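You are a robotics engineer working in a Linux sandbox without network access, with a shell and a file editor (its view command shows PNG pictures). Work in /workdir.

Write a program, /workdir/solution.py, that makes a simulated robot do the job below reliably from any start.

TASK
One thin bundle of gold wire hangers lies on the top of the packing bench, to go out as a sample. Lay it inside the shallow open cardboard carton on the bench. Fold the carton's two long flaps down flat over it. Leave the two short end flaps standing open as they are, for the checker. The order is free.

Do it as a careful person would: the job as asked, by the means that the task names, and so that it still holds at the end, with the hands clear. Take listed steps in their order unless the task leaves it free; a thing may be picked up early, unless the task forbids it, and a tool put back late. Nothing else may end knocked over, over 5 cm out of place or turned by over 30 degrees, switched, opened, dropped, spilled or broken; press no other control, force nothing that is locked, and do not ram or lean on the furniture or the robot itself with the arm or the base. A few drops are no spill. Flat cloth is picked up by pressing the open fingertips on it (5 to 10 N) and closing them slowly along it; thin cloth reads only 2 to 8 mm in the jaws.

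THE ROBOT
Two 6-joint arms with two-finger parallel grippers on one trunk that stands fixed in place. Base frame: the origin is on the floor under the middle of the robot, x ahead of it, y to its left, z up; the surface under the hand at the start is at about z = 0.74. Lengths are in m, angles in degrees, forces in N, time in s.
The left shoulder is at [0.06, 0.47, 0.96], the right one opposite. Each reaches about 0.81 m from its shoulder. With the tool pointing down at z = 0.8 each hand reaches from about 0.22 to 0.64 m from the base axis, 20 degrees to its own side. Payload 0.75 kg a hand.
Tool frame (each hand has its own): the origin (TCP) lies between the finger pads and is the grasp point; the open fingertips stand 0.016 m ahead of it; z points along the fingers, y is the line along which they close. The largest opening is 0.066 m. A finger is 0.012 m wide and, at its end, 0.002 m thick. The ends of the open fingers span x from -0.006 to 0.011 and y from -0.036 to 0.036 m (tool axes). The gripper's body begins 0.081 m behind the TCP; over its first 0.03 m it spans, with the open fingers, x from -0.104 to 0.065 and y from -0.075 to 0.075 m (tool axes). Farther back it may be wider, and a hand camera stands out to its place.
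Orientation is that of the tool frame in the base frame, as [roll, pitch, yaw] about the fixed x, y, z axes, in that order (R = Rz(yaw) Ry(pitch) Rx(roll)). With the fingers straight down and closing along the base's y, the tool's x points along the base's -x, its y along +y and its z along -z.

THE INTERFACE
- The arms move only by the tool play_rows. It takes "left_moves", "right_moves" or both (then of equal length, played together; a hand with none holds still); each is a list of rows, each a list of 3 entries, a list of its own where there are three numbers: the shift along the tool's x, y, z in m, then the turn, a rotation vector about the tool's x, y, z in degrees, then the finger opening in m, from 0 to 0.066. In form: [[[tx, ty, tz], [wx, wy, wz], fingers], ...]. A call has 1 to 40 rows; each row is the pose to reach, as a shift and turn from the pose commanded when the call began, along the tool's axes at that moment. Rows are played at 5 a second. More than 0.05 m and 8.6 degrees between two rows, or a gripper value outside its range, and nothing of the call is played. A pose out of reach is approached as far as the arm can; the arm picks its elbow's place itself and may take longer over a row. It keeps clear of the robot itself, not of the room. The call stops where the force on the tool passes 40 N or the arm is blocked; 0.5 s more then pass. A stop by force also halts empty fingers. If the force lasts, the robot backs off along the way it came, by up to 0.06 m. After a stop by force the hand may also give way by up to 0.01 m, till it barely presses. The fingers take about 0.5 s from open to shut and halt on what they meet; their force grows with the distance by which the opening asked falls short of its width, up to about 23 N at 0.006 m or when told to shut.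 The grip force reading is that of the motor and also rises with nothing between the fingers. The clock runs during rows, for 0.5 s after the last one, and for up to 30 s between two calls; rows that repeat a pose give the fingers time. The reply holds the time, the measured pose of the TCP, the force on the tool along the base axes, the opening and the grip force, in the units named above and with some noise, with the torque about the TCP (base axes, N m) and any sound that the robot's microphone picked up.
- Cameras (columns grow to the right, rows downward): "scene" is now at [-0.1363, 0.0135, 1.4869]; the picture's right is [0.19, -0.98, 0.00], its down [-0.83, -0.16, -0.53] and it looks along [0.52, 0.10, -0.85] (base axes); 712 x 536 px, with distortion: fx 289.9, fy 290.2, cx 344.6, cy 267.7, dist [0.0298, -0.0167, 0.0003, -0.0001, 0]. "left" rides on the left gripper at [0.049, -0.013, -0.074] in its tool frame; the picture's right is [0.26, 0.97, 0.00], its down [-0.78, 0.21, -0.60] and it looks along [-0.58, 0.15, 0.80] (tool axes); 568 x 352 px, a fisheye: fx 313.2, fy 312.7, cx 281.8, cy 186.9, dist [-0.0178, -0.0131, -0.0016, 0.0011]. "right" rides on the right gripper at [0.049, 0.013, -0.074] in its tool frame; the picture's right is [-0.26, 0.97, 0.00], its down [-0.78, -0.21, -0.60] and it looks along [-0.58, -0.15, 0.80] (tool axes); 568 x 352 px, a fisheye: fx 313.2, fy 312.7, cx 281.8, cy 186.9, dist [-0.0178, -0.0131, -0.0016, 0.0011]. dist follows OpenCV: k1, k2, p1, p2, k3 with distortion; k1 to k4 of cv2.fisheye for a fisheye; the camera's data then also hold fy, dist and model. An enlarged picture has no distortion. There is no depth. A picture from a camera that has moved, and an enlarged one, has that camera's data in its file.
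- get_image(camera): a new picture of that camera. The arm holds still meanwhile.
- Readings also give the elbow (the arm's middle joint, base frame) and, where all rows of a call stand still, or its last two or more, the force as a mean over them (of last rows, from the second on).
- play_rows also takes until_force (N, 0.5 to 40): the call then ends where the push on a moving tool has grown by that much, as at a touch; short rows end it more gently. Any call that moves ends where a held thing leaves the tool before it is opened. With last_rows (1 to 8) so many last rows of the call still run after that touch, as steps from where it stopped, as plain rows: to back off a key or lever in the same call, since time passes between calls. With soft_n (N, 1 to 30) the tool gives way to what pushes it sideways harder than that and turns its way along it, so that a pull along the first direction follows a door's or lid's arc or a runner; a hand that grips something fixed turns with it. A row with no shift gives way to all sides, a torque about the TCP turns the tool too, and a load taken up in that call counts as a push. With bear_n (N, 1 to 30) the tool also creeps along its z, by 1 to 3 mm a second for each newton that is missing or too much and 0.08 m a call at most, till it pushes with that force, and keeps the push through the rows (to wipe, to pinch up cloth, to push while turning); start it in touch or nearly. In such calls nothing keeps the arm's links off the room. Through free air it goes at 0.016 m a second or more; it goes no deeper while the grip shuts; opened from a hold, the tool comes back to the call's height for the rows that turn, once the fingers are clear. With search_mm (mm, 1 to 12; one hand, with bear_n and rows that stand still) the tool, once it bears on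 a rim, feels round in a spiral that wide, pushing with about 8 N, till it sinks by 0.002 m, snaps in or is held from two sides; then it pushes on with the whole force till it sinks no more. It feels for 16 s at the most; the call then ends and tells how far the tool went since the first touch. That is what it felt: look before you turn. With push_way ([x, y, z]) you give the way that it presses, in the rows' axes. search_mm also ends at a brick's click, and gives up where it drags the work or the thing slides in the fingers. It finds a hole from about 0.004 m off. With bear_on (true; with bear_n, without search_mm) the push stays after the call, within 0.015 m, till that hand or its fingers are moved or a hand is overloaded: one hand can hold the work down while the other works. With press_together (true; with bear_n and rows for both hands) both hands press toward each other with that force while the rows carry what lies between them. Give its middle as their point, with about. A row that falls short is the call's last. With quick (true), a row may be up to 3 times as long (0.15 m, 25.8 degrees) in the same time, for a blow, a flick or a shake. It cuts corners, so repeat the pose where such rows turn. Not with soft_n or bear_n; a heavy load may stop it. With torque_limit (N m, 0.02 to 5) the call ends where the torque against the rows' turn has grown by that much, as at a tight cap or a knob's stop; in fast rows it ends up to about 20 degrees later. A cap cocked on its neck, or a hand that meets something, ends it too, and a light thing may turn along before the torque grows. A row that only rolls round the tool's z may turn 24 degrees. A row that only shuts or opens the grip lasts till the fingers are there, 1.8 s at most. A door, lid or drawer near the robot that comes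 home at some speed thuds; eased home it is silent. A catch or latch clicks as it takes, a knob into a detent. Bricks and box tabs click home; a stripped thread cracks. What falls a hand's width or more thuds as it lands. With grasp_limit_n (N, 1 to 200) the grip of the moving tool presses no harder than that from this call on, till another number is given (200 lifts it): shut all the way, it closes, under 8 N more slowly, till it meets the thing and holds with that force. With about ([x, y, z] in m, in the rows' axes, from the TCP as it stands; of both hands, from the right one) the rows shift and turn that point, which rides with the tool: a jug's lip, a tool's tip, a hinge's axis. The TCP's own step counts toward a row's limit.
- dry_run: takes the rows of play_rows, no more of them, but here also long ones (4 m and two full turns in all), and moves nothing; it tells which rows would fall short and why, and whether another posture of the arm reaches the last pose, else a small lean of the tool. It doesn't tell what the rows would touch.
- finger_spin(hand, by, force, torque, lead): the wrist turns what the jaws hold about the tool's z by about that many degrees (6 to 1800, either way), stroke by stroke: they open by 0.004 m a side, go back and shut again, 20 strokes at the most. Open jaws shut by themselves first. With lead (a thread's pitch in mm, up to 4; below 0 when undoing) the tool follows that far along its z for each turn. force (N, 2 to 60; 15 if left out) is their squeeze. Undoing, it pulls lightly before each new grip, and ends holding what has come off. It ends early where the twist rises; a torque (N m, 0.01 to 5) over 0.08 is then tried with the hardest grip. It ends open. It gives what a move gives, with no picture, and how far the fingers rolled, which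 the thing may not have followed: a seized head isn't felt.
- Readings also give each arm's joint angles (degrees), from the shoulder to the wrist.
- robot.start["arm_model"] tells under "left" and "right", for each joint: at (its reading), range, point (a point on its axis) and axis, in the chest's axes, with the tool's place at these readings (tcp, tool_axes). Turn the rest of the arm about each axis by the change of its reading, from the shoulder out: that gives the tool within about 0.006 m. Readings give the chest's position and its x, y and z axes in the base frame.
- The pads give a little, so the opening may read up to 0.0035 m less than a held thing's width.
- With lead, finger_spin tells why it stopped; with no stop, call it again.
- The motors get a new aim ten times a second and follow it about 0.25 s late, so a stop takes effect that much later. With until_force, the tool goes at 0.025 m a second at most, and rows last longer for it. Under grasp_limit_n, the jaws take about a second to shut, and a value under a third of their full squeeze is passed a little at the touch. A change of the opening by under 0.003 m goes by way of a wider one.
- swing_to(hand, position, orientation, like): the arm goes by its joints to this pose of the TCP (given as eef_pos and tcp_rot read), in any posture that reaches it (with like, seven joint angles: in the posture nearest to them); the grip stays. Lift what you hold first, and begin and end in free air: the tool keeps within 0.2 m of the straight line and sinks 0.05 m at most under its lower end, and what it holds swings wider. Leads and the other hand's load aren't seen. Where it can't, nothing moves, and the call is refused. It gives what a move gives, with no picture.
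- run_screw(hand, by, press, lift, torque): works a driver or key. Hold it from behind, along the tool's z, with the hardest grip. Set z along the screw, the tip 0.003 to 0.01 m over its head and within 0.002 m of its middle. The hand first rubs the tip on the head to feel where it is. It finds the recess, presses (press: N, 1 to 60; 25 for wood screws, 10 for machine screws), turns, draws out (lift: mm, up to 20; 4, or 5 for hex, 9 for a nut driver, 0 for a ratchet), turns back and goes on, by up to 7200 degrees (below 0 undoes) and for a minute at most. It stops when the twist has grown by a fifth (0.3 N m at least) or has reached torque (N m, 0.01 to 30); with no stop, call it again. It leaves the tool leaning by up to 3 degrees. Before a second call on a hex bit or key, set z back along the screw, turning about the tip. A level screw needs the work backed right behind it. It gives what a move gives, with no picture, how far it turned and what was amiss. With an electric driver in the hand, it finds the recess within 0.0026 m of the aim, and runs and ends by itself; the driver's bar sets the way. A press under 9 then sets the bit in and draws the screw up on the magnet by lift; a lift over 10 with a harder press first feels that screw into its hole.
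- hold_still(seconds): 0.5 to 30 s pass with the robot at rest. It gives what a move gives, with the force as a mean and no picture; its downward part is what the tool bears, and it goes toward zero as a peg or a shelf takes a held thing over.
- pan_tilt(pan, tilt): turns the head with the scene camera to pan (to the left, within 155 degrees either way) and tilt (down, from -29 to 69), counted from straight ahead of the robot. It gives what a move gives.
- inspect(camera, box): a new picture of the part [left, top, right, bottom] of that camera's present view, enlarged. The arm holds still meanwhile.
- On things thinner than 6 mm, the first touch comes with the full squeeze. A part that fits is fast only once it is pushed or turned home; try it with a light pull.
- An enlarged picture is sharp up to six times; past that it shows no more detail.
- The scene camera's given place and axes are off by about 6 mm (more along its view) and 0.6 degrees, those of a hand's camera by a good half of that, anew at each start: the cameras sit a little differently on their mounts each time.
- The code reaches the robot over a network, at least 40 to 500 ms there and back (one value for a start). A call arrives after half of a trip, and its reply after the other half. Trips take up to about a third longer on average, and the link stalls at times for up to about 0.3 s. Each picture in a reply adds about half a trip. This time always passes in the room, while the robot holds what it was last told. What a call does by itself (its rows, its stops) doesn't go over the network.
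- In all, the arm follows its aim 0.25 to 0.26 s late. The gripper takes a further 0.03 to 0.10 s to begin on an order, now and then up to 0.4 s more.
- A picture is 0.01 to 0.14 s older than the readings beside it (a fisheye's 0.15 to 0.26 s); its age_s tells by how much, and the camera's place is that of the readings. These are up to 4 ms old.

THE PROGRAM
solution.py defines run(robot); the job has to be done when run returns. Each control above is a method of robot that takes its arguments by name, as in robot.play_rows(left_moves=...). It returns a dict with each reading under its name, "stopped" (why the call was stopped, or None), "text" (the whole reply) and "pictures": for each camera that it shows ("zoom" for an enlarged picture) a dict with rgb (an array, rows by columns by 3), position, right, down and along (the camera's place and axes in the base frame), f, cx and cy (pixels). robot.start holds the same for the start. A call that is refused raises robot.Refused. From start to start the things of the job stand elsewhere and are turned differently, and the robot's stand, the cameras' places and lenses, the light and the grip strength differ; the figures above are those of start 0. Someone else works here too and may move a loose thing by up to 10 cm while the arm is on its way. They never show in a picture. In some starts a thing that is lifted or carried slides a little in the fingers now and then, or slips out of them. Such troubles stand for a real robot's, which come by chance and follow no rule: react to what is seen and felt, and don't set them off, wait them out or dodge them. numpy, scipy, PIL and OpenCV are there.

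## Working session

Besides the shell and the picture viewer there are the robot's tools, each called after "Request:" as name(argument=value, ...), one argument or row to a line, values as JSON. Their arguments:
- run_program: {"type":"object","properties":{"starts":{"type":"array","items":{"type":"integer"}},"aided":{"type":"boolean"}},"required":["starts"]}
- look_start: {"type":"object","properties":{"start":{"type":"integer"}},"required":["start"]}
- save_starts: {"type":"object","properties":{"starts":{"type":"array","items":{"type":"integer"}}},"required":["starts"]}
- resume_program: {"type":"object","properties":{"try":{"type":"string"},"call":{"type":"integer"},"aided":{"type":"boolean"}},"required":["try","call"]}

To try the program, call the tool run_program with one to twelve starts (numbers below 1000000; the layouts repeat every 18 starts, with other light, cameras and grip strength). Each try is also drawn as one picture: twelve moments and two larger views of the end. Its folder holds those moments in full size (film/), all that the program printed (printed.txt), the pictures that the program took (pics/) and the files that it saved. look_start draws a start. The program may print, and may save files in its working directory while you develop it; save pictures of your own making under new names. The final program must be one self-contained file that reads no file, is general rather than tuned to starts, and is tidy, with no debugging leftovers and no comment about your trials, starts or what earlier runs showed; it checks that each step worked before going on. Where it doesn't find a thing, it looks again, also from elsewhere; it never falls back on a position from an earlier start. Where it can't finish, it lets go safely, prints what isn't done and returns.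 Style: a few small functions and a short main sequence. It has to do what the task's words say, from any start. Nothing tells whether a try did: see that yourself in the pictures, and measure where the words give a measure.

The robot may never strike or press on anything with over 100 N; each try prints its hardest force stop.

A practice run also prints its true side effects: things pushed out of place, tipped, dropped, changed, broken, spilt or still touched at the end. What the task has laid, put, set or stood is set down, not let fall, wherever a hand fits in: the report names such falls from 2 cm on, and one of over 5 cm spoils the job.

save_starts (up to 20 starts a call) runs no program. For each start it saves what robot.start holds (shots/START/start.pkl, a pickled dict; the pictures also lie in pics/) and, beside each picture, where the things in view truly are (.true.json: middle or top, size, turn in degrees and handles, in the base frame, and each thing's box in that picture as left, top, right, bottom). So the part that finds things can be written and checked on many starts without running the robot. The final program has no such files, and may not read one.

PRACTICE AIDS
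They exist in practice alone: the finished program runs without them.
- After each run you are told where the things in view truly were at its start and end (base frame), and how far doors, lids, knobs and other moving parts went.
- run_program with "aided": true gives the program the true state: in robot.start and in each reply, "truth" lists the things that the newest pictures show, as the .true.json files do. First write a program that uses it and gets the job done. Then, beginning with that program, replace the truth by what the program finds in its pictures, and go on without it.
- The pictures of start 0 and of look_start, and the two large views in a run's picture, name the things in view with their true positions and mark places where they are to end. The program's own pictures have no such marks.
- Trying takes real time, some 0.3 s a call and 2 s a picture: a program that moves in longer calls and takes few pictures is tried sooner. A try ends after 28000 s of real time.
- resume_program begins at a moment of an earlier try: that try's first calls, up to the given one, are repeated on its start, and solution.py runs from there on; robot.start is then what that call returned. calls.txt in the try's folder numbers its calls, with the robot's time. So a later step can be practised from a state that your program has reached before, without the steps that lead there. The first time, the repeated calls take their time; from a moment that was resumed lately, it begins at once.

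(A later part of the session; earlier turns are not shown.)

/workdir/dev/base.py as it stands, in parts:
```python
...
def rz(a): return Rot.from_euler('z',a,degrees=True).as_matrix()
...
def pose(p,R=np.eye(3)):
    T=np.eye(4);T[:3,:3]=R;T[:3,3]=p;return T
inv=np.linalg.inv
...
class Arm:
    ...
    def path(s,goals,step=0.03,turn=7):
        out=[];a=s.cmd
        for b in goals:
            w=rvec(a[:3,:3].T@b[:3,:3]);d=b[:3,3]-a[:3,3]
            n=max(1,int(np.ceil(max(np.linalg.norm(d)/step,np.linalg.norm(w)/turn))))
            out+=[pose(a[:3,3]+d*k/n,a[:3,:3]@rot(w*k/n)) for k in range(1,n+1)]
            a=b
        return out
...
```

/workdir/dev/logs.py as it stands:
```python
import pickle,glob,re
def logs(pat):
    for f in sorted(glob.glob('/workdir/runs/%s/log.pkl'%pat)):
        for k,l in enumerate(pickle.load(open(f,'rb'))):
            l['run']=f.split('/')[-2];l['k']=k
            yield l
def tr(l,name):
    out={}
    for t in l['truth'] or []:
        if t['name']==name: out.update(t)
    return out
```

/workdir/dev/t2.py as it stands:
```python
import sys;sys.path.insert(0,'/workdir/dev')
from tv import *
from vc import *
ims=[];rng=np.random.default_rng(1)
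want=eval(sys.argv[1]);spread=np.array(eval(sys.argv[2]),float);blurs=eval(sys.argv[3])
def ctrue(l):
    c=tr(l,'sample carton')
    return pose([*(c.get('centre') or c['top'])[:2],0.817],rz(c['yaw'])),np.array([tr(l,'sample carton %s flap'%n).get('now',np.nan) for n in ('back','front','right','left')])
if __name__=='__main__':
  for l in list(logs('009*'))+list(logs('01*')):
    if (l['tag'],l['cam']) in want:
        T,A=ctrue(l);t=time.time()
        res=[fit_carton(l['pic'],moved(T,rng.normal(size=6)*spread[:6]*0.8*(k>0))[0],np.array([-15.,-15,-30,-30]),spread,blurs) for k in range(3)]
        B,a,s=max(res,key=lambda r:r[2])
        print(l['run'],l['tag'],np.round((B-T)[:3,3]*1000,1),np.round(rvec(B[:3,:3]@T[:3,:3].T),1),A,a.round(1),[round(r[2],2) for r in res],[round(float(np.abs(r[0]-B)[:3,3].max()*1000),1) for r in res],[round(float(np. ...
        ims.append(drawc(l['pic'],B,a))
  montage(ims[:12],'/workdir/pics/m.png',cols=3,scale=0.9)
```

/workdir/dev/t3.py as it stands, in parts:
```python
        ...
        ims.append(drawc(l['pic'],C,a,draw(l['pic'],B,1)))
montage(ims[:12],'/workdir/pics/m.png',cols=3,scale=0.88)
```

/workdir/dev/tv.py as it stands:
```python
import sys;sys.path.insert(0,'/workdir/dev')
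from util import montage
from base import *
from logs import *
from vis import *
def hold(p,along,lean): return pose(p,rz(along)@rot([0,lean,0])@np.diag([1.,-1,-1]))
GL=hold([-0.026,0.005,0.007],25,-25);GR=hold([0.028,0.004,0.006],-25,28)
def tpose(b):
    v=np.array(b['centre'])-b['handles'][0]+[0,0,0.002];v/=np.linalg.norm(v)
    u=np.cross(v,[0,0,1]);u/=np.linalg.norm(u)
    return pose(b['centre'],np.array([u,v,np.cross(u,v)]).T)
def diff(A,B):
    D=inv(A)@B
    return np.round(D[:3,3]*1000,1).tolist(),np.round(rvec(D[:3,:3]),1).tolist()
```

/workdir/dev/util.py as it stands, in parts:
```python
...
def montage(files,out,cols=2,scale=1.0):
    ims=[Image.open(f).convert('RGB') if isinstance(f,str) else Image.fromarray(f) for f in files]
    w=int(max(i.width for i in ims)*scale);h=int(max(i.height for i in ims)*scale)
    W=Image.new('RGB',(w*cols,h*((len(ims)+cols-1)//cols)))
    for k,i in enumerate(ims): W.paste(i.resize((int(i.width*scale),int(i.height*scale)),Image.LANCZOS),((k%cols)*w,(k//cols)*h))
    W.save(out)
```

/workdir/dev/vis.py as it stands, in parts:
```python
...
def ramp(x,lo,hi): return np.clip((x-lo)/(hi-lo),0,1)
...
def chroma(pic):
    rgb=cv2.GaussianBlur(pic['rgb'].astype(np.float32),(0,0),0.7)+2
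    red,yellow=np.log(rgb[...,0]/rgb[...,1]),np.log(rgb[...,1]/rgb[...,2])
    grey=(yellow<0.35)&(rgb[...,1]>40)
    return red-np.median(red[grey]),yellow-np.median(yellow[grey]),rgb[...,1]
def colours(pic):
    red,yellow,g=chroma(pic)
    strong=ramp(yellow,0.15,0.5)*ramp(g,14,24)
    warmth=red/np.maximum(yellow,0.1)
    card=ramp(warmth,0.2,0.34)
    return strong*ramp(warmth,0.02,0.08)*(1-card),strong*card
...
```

View /workdir/pics/m.png

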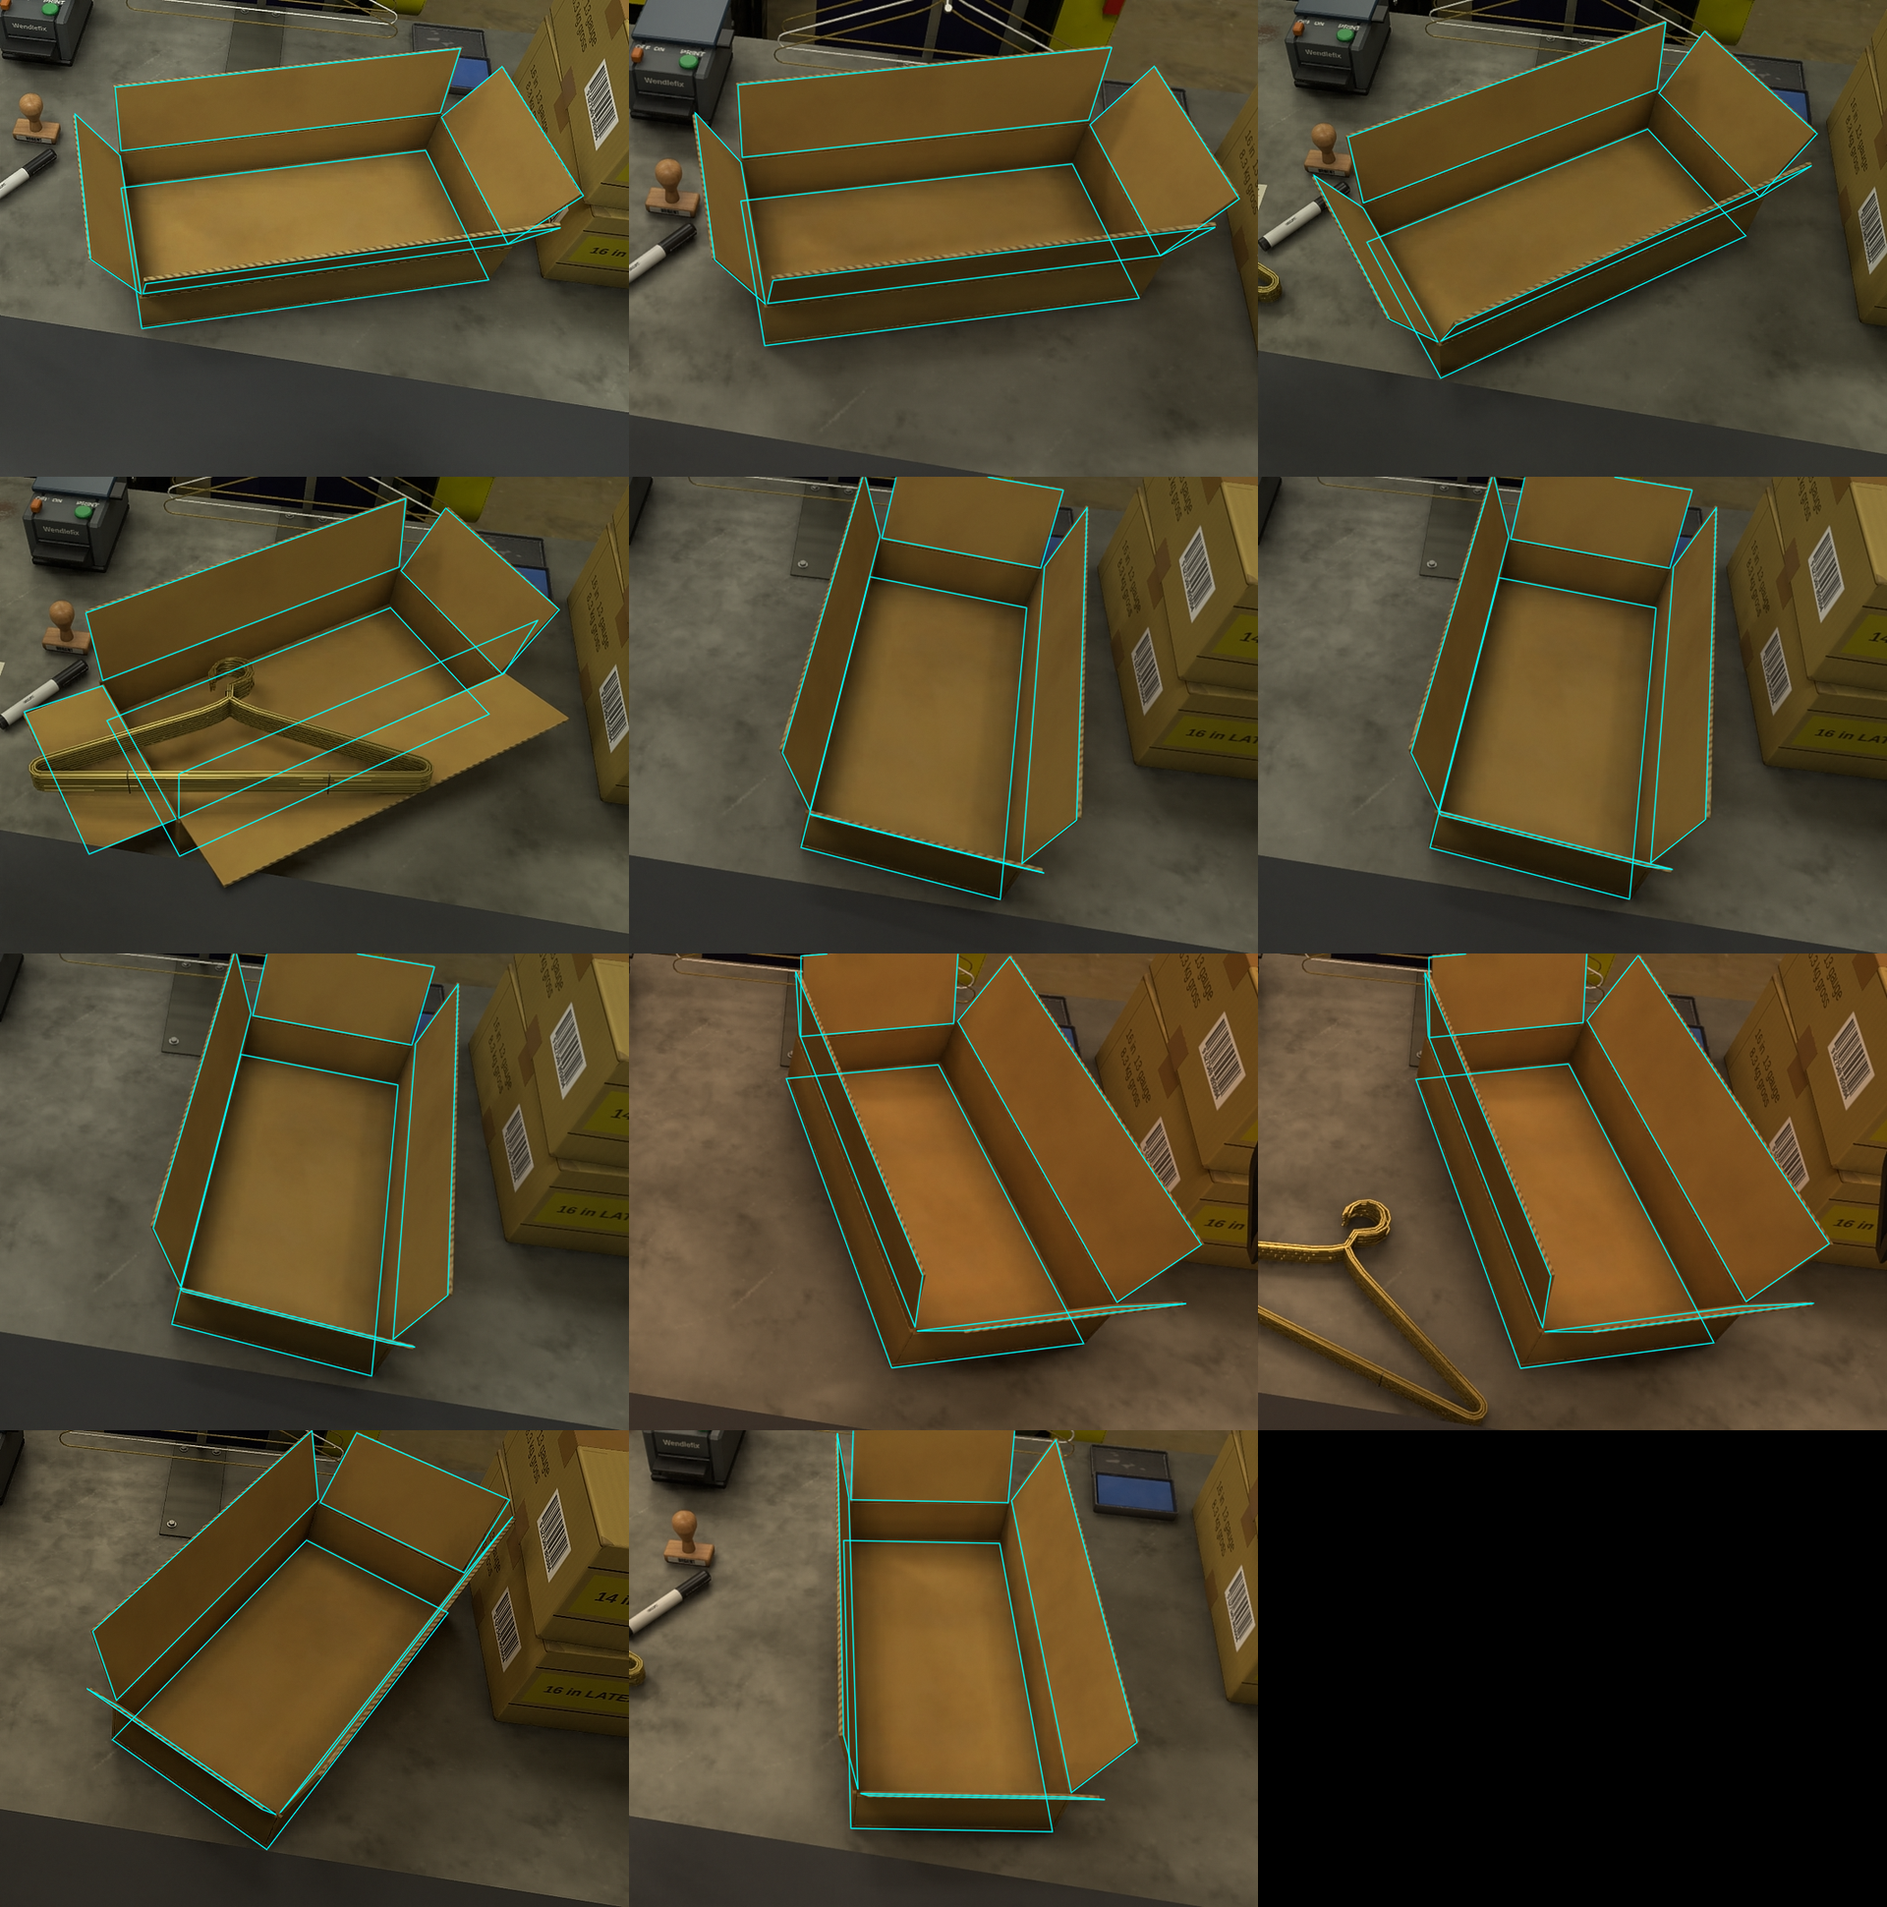

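```bash
cd /workdir && cat >> dev/tv.py <<'E'
def ctrue(l):
    c=tr(l,'sample carton')
    return pose([*(c.get('centre') or c['top'])[:2],0.817],rz(c['yaw'])),np.array([tr(l,'sample carton %s flap'%n).get('now',np.nan) for n in ('back','front','right','left')])
E
sed -i '/from t2/d; s/scale=0.88/scale=0.7/' dev/t3.py; python dev/t3.py hover0.21,hover0.14,laid
```

```text
009_start0 hover0.21 rel ([-1.6, -5.5, 5.6], [1.0, -2.8, -0.7]) rel0 ([-1.7, -5.6, 5.9], [1.0, -2.9, -0.7]) 0.66 [0.67, 0.67, 0.67] [1.1, 1.9, 0.0] [0.4, 0.7, 0.0]
009_start0 hover0.14 rel ([-2.4, -5.7, 10.3], [0.9, -2.4, -0.6]) rel0 ([-2.4, -5.7, 10.7], [0.8, -2.5, -0.6]) 0.63 [0.58, 0.58, 0.59] [1.6, 4.6, 0.0] [0.7, 1.5, 0.0]
009_start0 laid rel ([1.5, -1.1, 1.5], [-0.2, 3.5, 1.7]) rel0 ([1.4, -7.8, 0.8], [-0.3, 3.3, 2.3]) 0.75 [0.24, 0.24, 0.24] [0.0, 5.4, 3.5] [0.0, 0.8, 3.5]
010_start19 hover0.21 rel ([-1.9, -6.0, 5.4], [0.1, -2.6, 0.6]) rel0 ([-2.4, -5.4, 5.3], [-0.1, -2.7, 0.6]) 0.63 [0.62, 0.63, 0.63] [2.3, 1.1, 0.0] [0.6, 0.2, 0.0]
010_start19 hover0.14 rel ([-3.0, -5.8, 9.0], [-0.1, -2.9, 0.1]) rel0 ([-2.8, -5.4, 8.6], [-0.2, -2.9, 0.1]) 0.68 [0.63, 0.63, 0.63] [1.6, 1.4, 0.0] [0.4, 0.3, 0.0]
010_start19 laid rel ([-3.0, -5.8, 7.9], [0.2, 2.0, 1.0]) rel0 ([-0.4, -17.7, 7.2], [0.1, 1.9, 2.1]) 0.76 [0.21, 0.21, 0.21] [0.0, 10.1, 3.3] [0.0, 1.9, 1.3]
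010_start29 hover0.21 rel ([20.5, 0.8, -1.2], [-2.1, -27.4, 16.5]) rel0 ([20.3, -0.1, -1.3], [-1.9, -27.4, 16.7]) 0.37 [0.23, 0.24, 0.23] [10.6, 0.0, 20.2] [21.0, 0.0, 25.0]
010_start29 hover0.14 rel ([0.1, 3.1, 4.4], [-0.5, -3.4, -1.7]) rel0 ([0.1, 2.8, 4.5], [-0.5, -3.3, -1.7]) 0.47 [0.19, 0.19, 0.19] [2.9, 2.4, 0.0] [0.9, 0.6, 0.0]
010_start29 laid rel ([8.7, 1.0, 11.0], [2.7, 0.8, -0.1]) rel0 ([7.6, -7.4, 10.2], [2.8, 0.8, -1.0]) 0.57 [0.55, 0.55, 0.55] [0.0, 9.2, 15.8] [0.0, 3.7, 4.7]
010_start30 hover0.21 rel ([-24.5, -3.9, -17.4], [0.7, -1.5, 0.4]) rel0 ([-25.5, -2.8, -19.3], [0.7, -1.6, 0.1]) 0.48 [0.25, 0.24, 0.28] [19.9, 17.5, 0.0] [4.2, 3.4, 0.0]
010_start30 hover0.14 rel ([1.9, -4.1, -0.2], [-0.3, -3.9, 0.1]) rel0 ([1.8, -4.0, -0.2], [-0.4, -3.8, 0.1]) 0.57 [0.44, 0.44, 0.41] [0.0, 8.2, 0.9] [0.0, 1.2, 1.4]
010_start30 laid rel ([2.0, 0.3, 3.9], [-0.2, -2.1, 0.0]) rel0 ([2.3, -2.3, 3.8], [-0.3, -2.0, -0.4]) 0.56 [0.6, 0.6, 0.6] [0.0, 4.4, 0.7] [0.0, 1.2, 0.2]
```

View /workdir/pics/m.png

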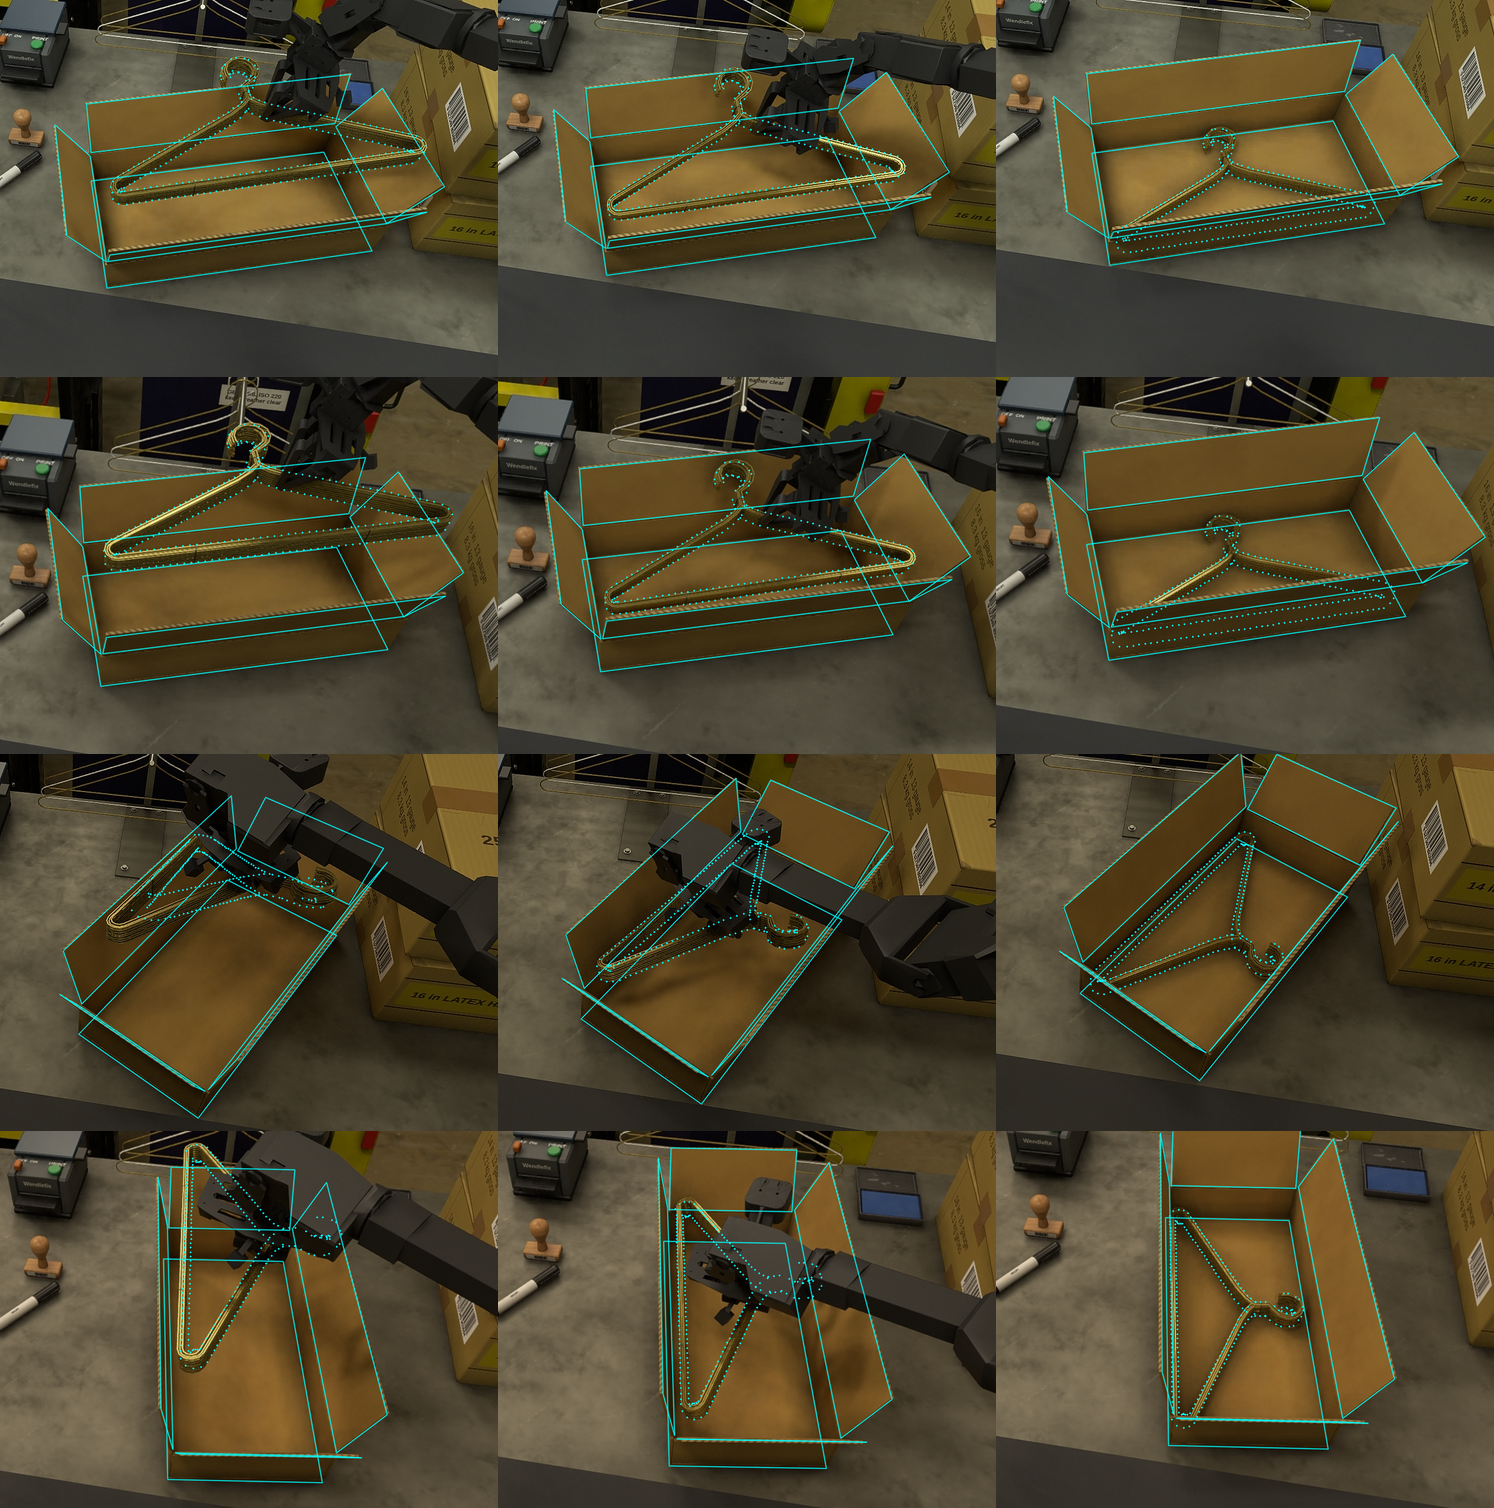

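```bash
cd /workdir && cat > dev/t.py <<'E'
import sys;sys.path.insert(0,'/workdir/dev')
from tv import *
ims=[]
for l in list(logs('010_start29'))+list(logs('010_start30')):
    if l['tag']in('hover0.21','hover0.14') and l['cam']=='zoom':
        r,y,g=chroma(l['pic']);G,c=colours(l['pic'])
        cr=(slice(0,400),slice(130,580))
        ims+=[i[cr].copy() for i in [l['pic']['rgb'],cv2.applyColorMap((ramp(y,0,1.5)*255).astype(np.uint8),cv2.COLORMAP_TURBO)[...,::-1],cv2.applyColorMap((ramp(r/np.maximum(y,0.1),-0.1,0.6)*255).astype(np.uint8),cv2.COLORMAP_TURBO)[...,::-1],(np.dstack([G,c,c*0])*255).astype(np.uint8)]]
montage(ims,'/workdir/pics/m.png',cols=4,scale=0.85)
E
python dev/t.py
```

```text
(no output)
```

View /workdir/pics/m.png

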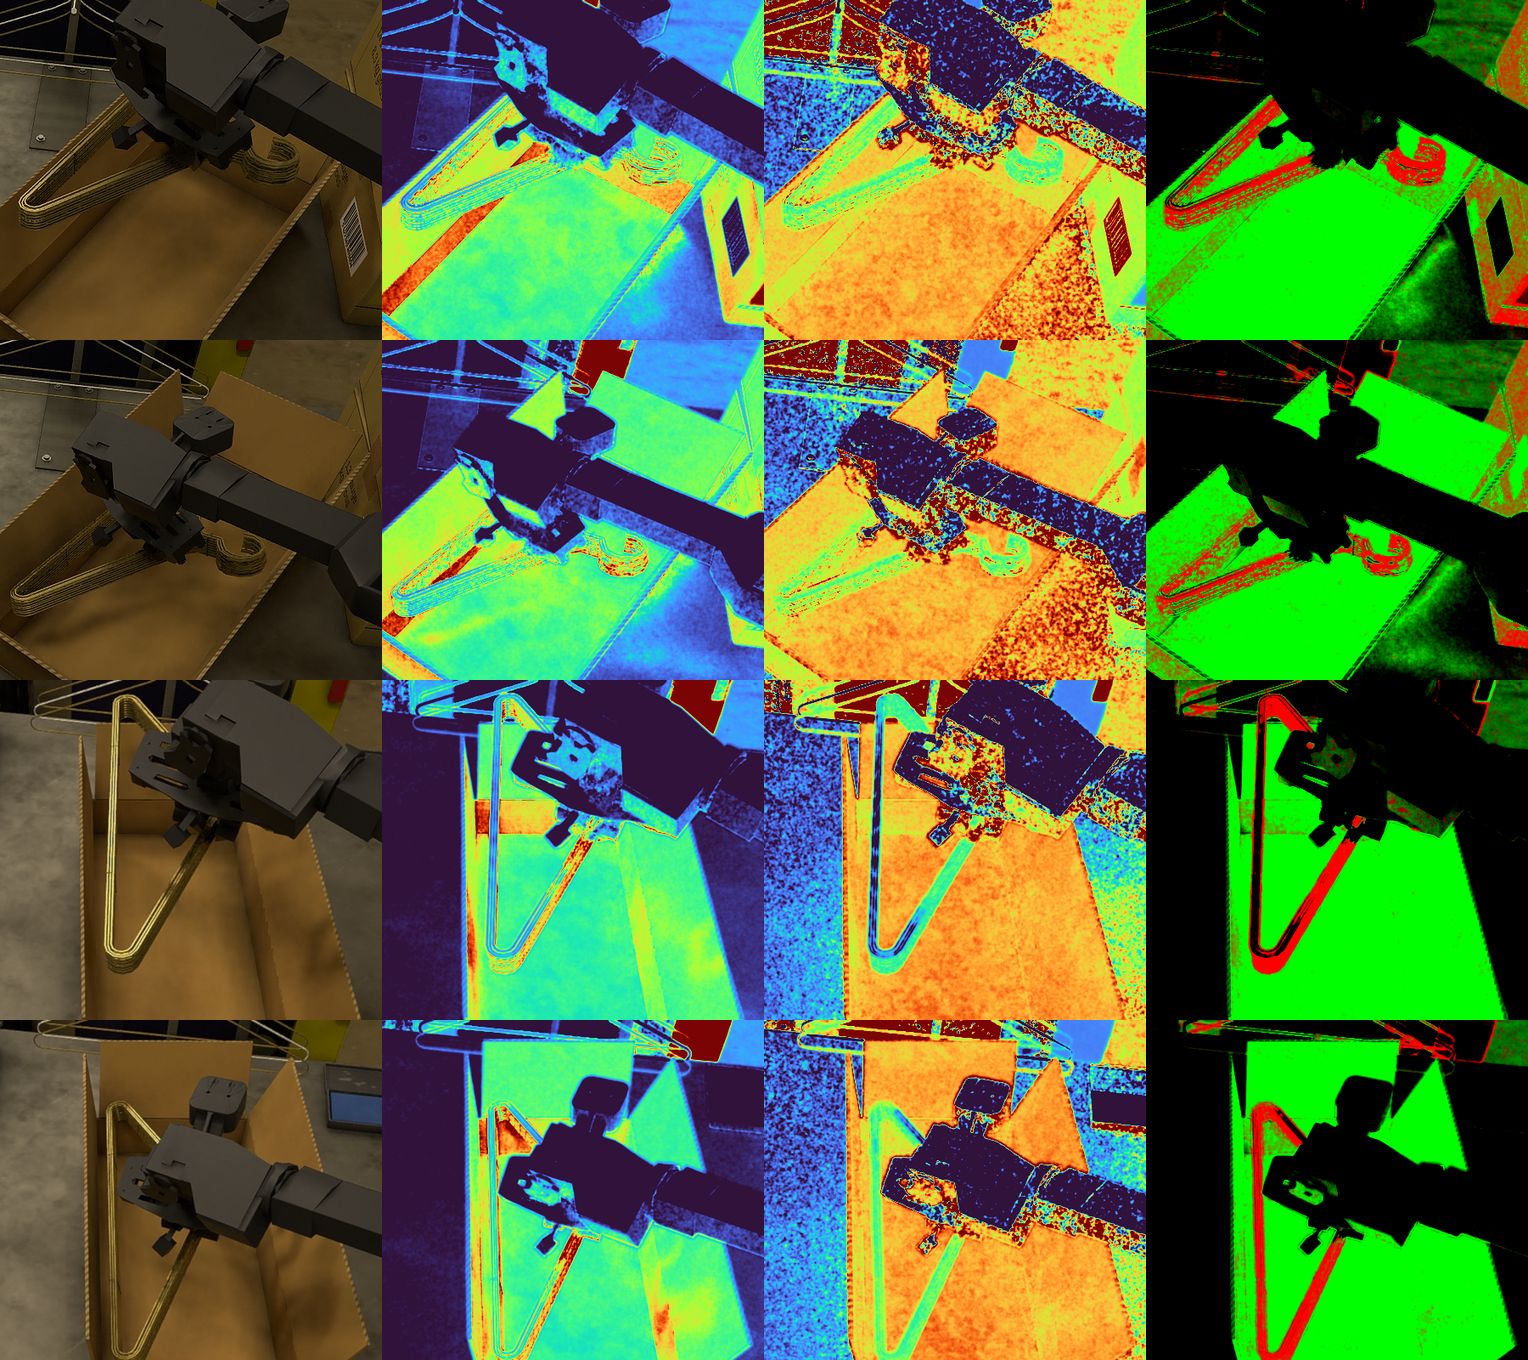

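```bash
cd /workdir && cat > dev/t.py <<'E'
import sys;sys.path.insert(0,'/workdir/dev')
from tv import *
ims=[]
for l in list(logs('009*'))+list(logs('010*')):
    b=tr(l,'thin hanger bundle')
    if l['tag']=='took' and l['cam']=='zoom': G=inv(l['R'])@tpose(b)
    if l['tag'].startswith('hover') and b:
        if l['cam']=='zoom': print(l['run'],l['tag'],diff(l['R']@G,tpose(b)),b['tilt'])
    if l['tag'] in('took','hover0.21','hover0.14') and l['cam']=='right' and l['run'][-2:] not in('23','28'): ims.append(l['pic']['rgb'])
montage(ims,'/workdir/pics/m.png',cols=3,scale=0.8)
E
python dev/t.py
```

```text
009_start0 hover0.21 ([0.4, -3.3, 0.6], [-1.1, -1.1, -1.2]) 8
009_start0 hover0.14 ([-1.9, -4.9, 0.5], [-1.0, -1.2, -0.2]) 16
010_start19 hover0.21 ([-1.2, -0.3, 3.8], [1.4, -0.2, -0.5]) 6
010_start19 hover0.17 ([-0.4, 0.0, 3.2], [1.3, -0.5, -1.0]) 12
010_start19 hover0.14 ([0.3, 1.2, 2.3], [1.0, -0.8, -0.9]) 14
010_start29 hover0.21 ([0.1, 1.8, -0.1], [0.2, -1.2, -0.3]) 12
010_start29 hover0.17 ([0.1, 1.8, -0.0], [0.4, -0.7, -0.7]) 19
010_start29 hover0.14 ([-0.6, 1.6, -0.8], [-0.2, -1.0, -0.3]) 18
010_start30 hover0.21 ([2.4, 0.1, -1.5], [-0.1, -0.4, -0.1]) 7
010_start30 hover0.17 ([2.5, -0.2, -6.0], [0.2, -0.7, 0.4]) 15
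010_start30 hover0.14 ([2.5, 0.3, -1.7], [-0.2, -0.4, 0.5]) 15
```

View /workdir/pics/m.png

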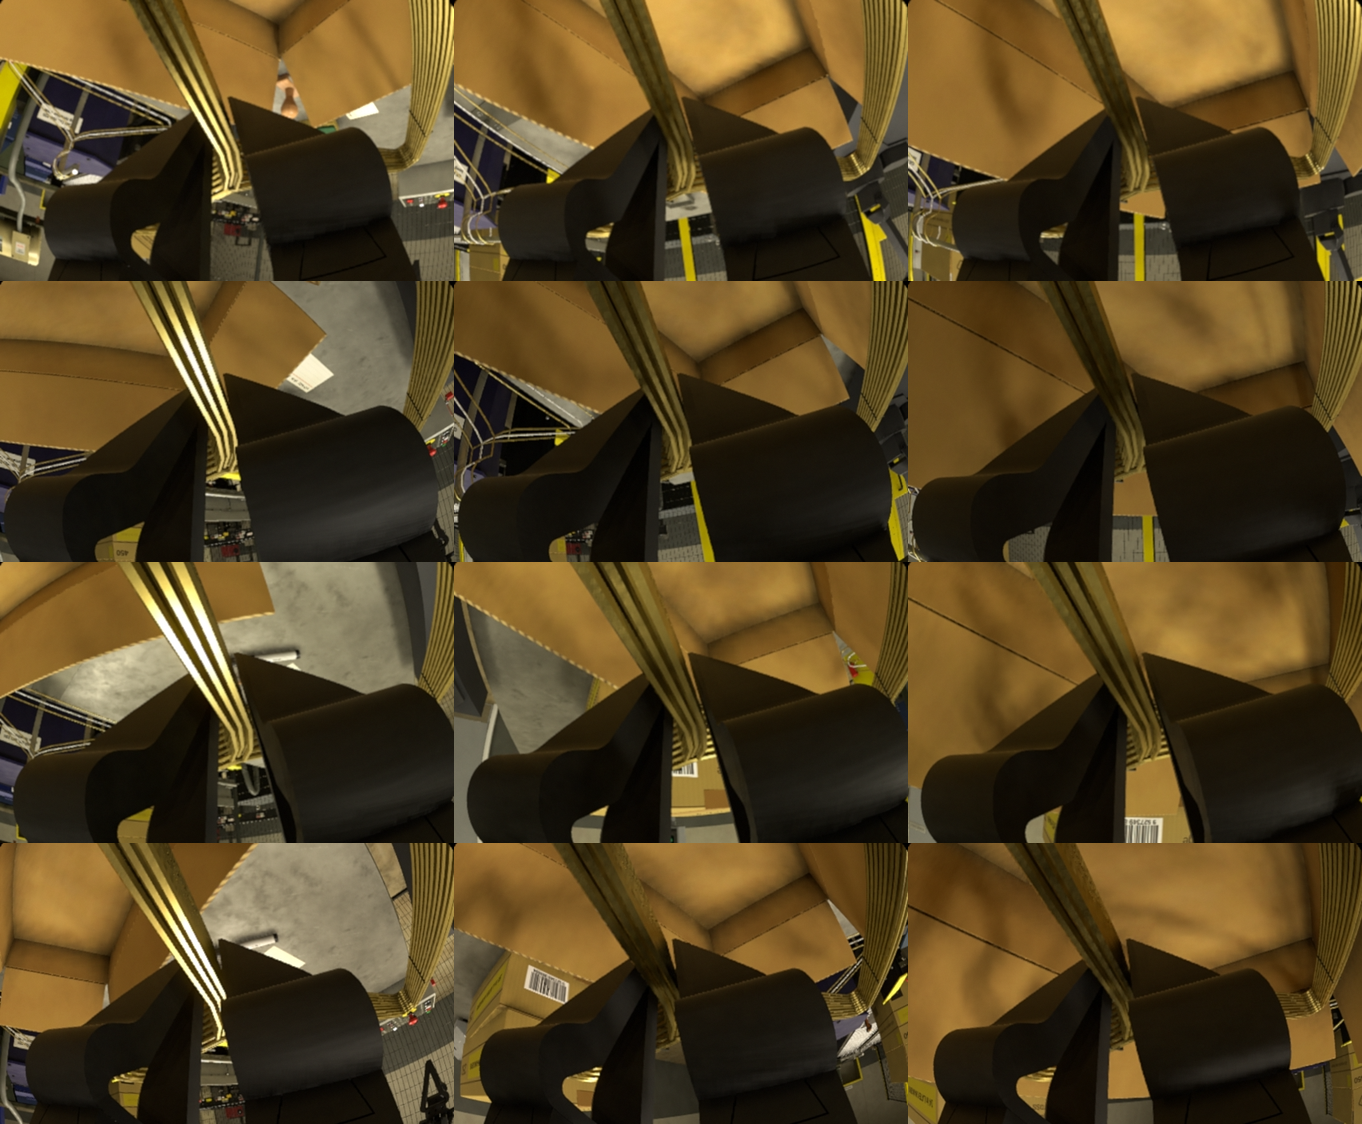

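```bash
cd /workdir && cat > dev/t.py <<'E'
import sys;sys.path.insert(0,'/workdir/dev')
from tv import *
def chroma(pic,off):
    rgb=cv2.GaussianBlur(pic['rgb'].astype(np.float32),(0,0),0.8)+off
    red,yellow=np.log(rgb[...,0]/rgb[...,1]),np.log(rgb[...,1]/rgb[...,2])
    grey=(yellow<0.28)&(rgb[...,1]>40+off)
    return red-np.median(red[grey]),yellow-np.median(yellow[grey]),rgb[...,1]
ims=[]
tb=lambda x,a,b:cv2.applyColorMap((ramp(x,a,b)*255).astype(np.uint8),cv2.COLORMAP_TURBO)[...,::-1]
for l in list(logs('010_start29'))+list(logs('010_start30')):
    if l['tag']in('hover0.21','hover0.14') and l['cam']=='zoom':
        cr=(slice(0,400),slice(130,580))
        r,y,g=chroma(l['pic'],14)
        lg=np.log(l['pic']['rgb'].astype(np.float32)[...,1]+14)
        tex=cv2.GaussianBlur(abs(cv2.GaussianBlur(lg,(0,0),0.6)-cv2.GaussianBlur(lg,(0,0),1.5)),(0,0),1.5)
        ims+=[i[cr].copy() for i in [tb(y,0,1),tb(r/np.maximum(y,0.1),-0.1,0.7),tb(0.5*y-r,-0.1,0.3),tb(tex,0,0.06)]]
montage(ims,'/workdir/pics/m.png',cols=4,scale=0.85)
E
python dev/t.py
```

```text
(no output)
```

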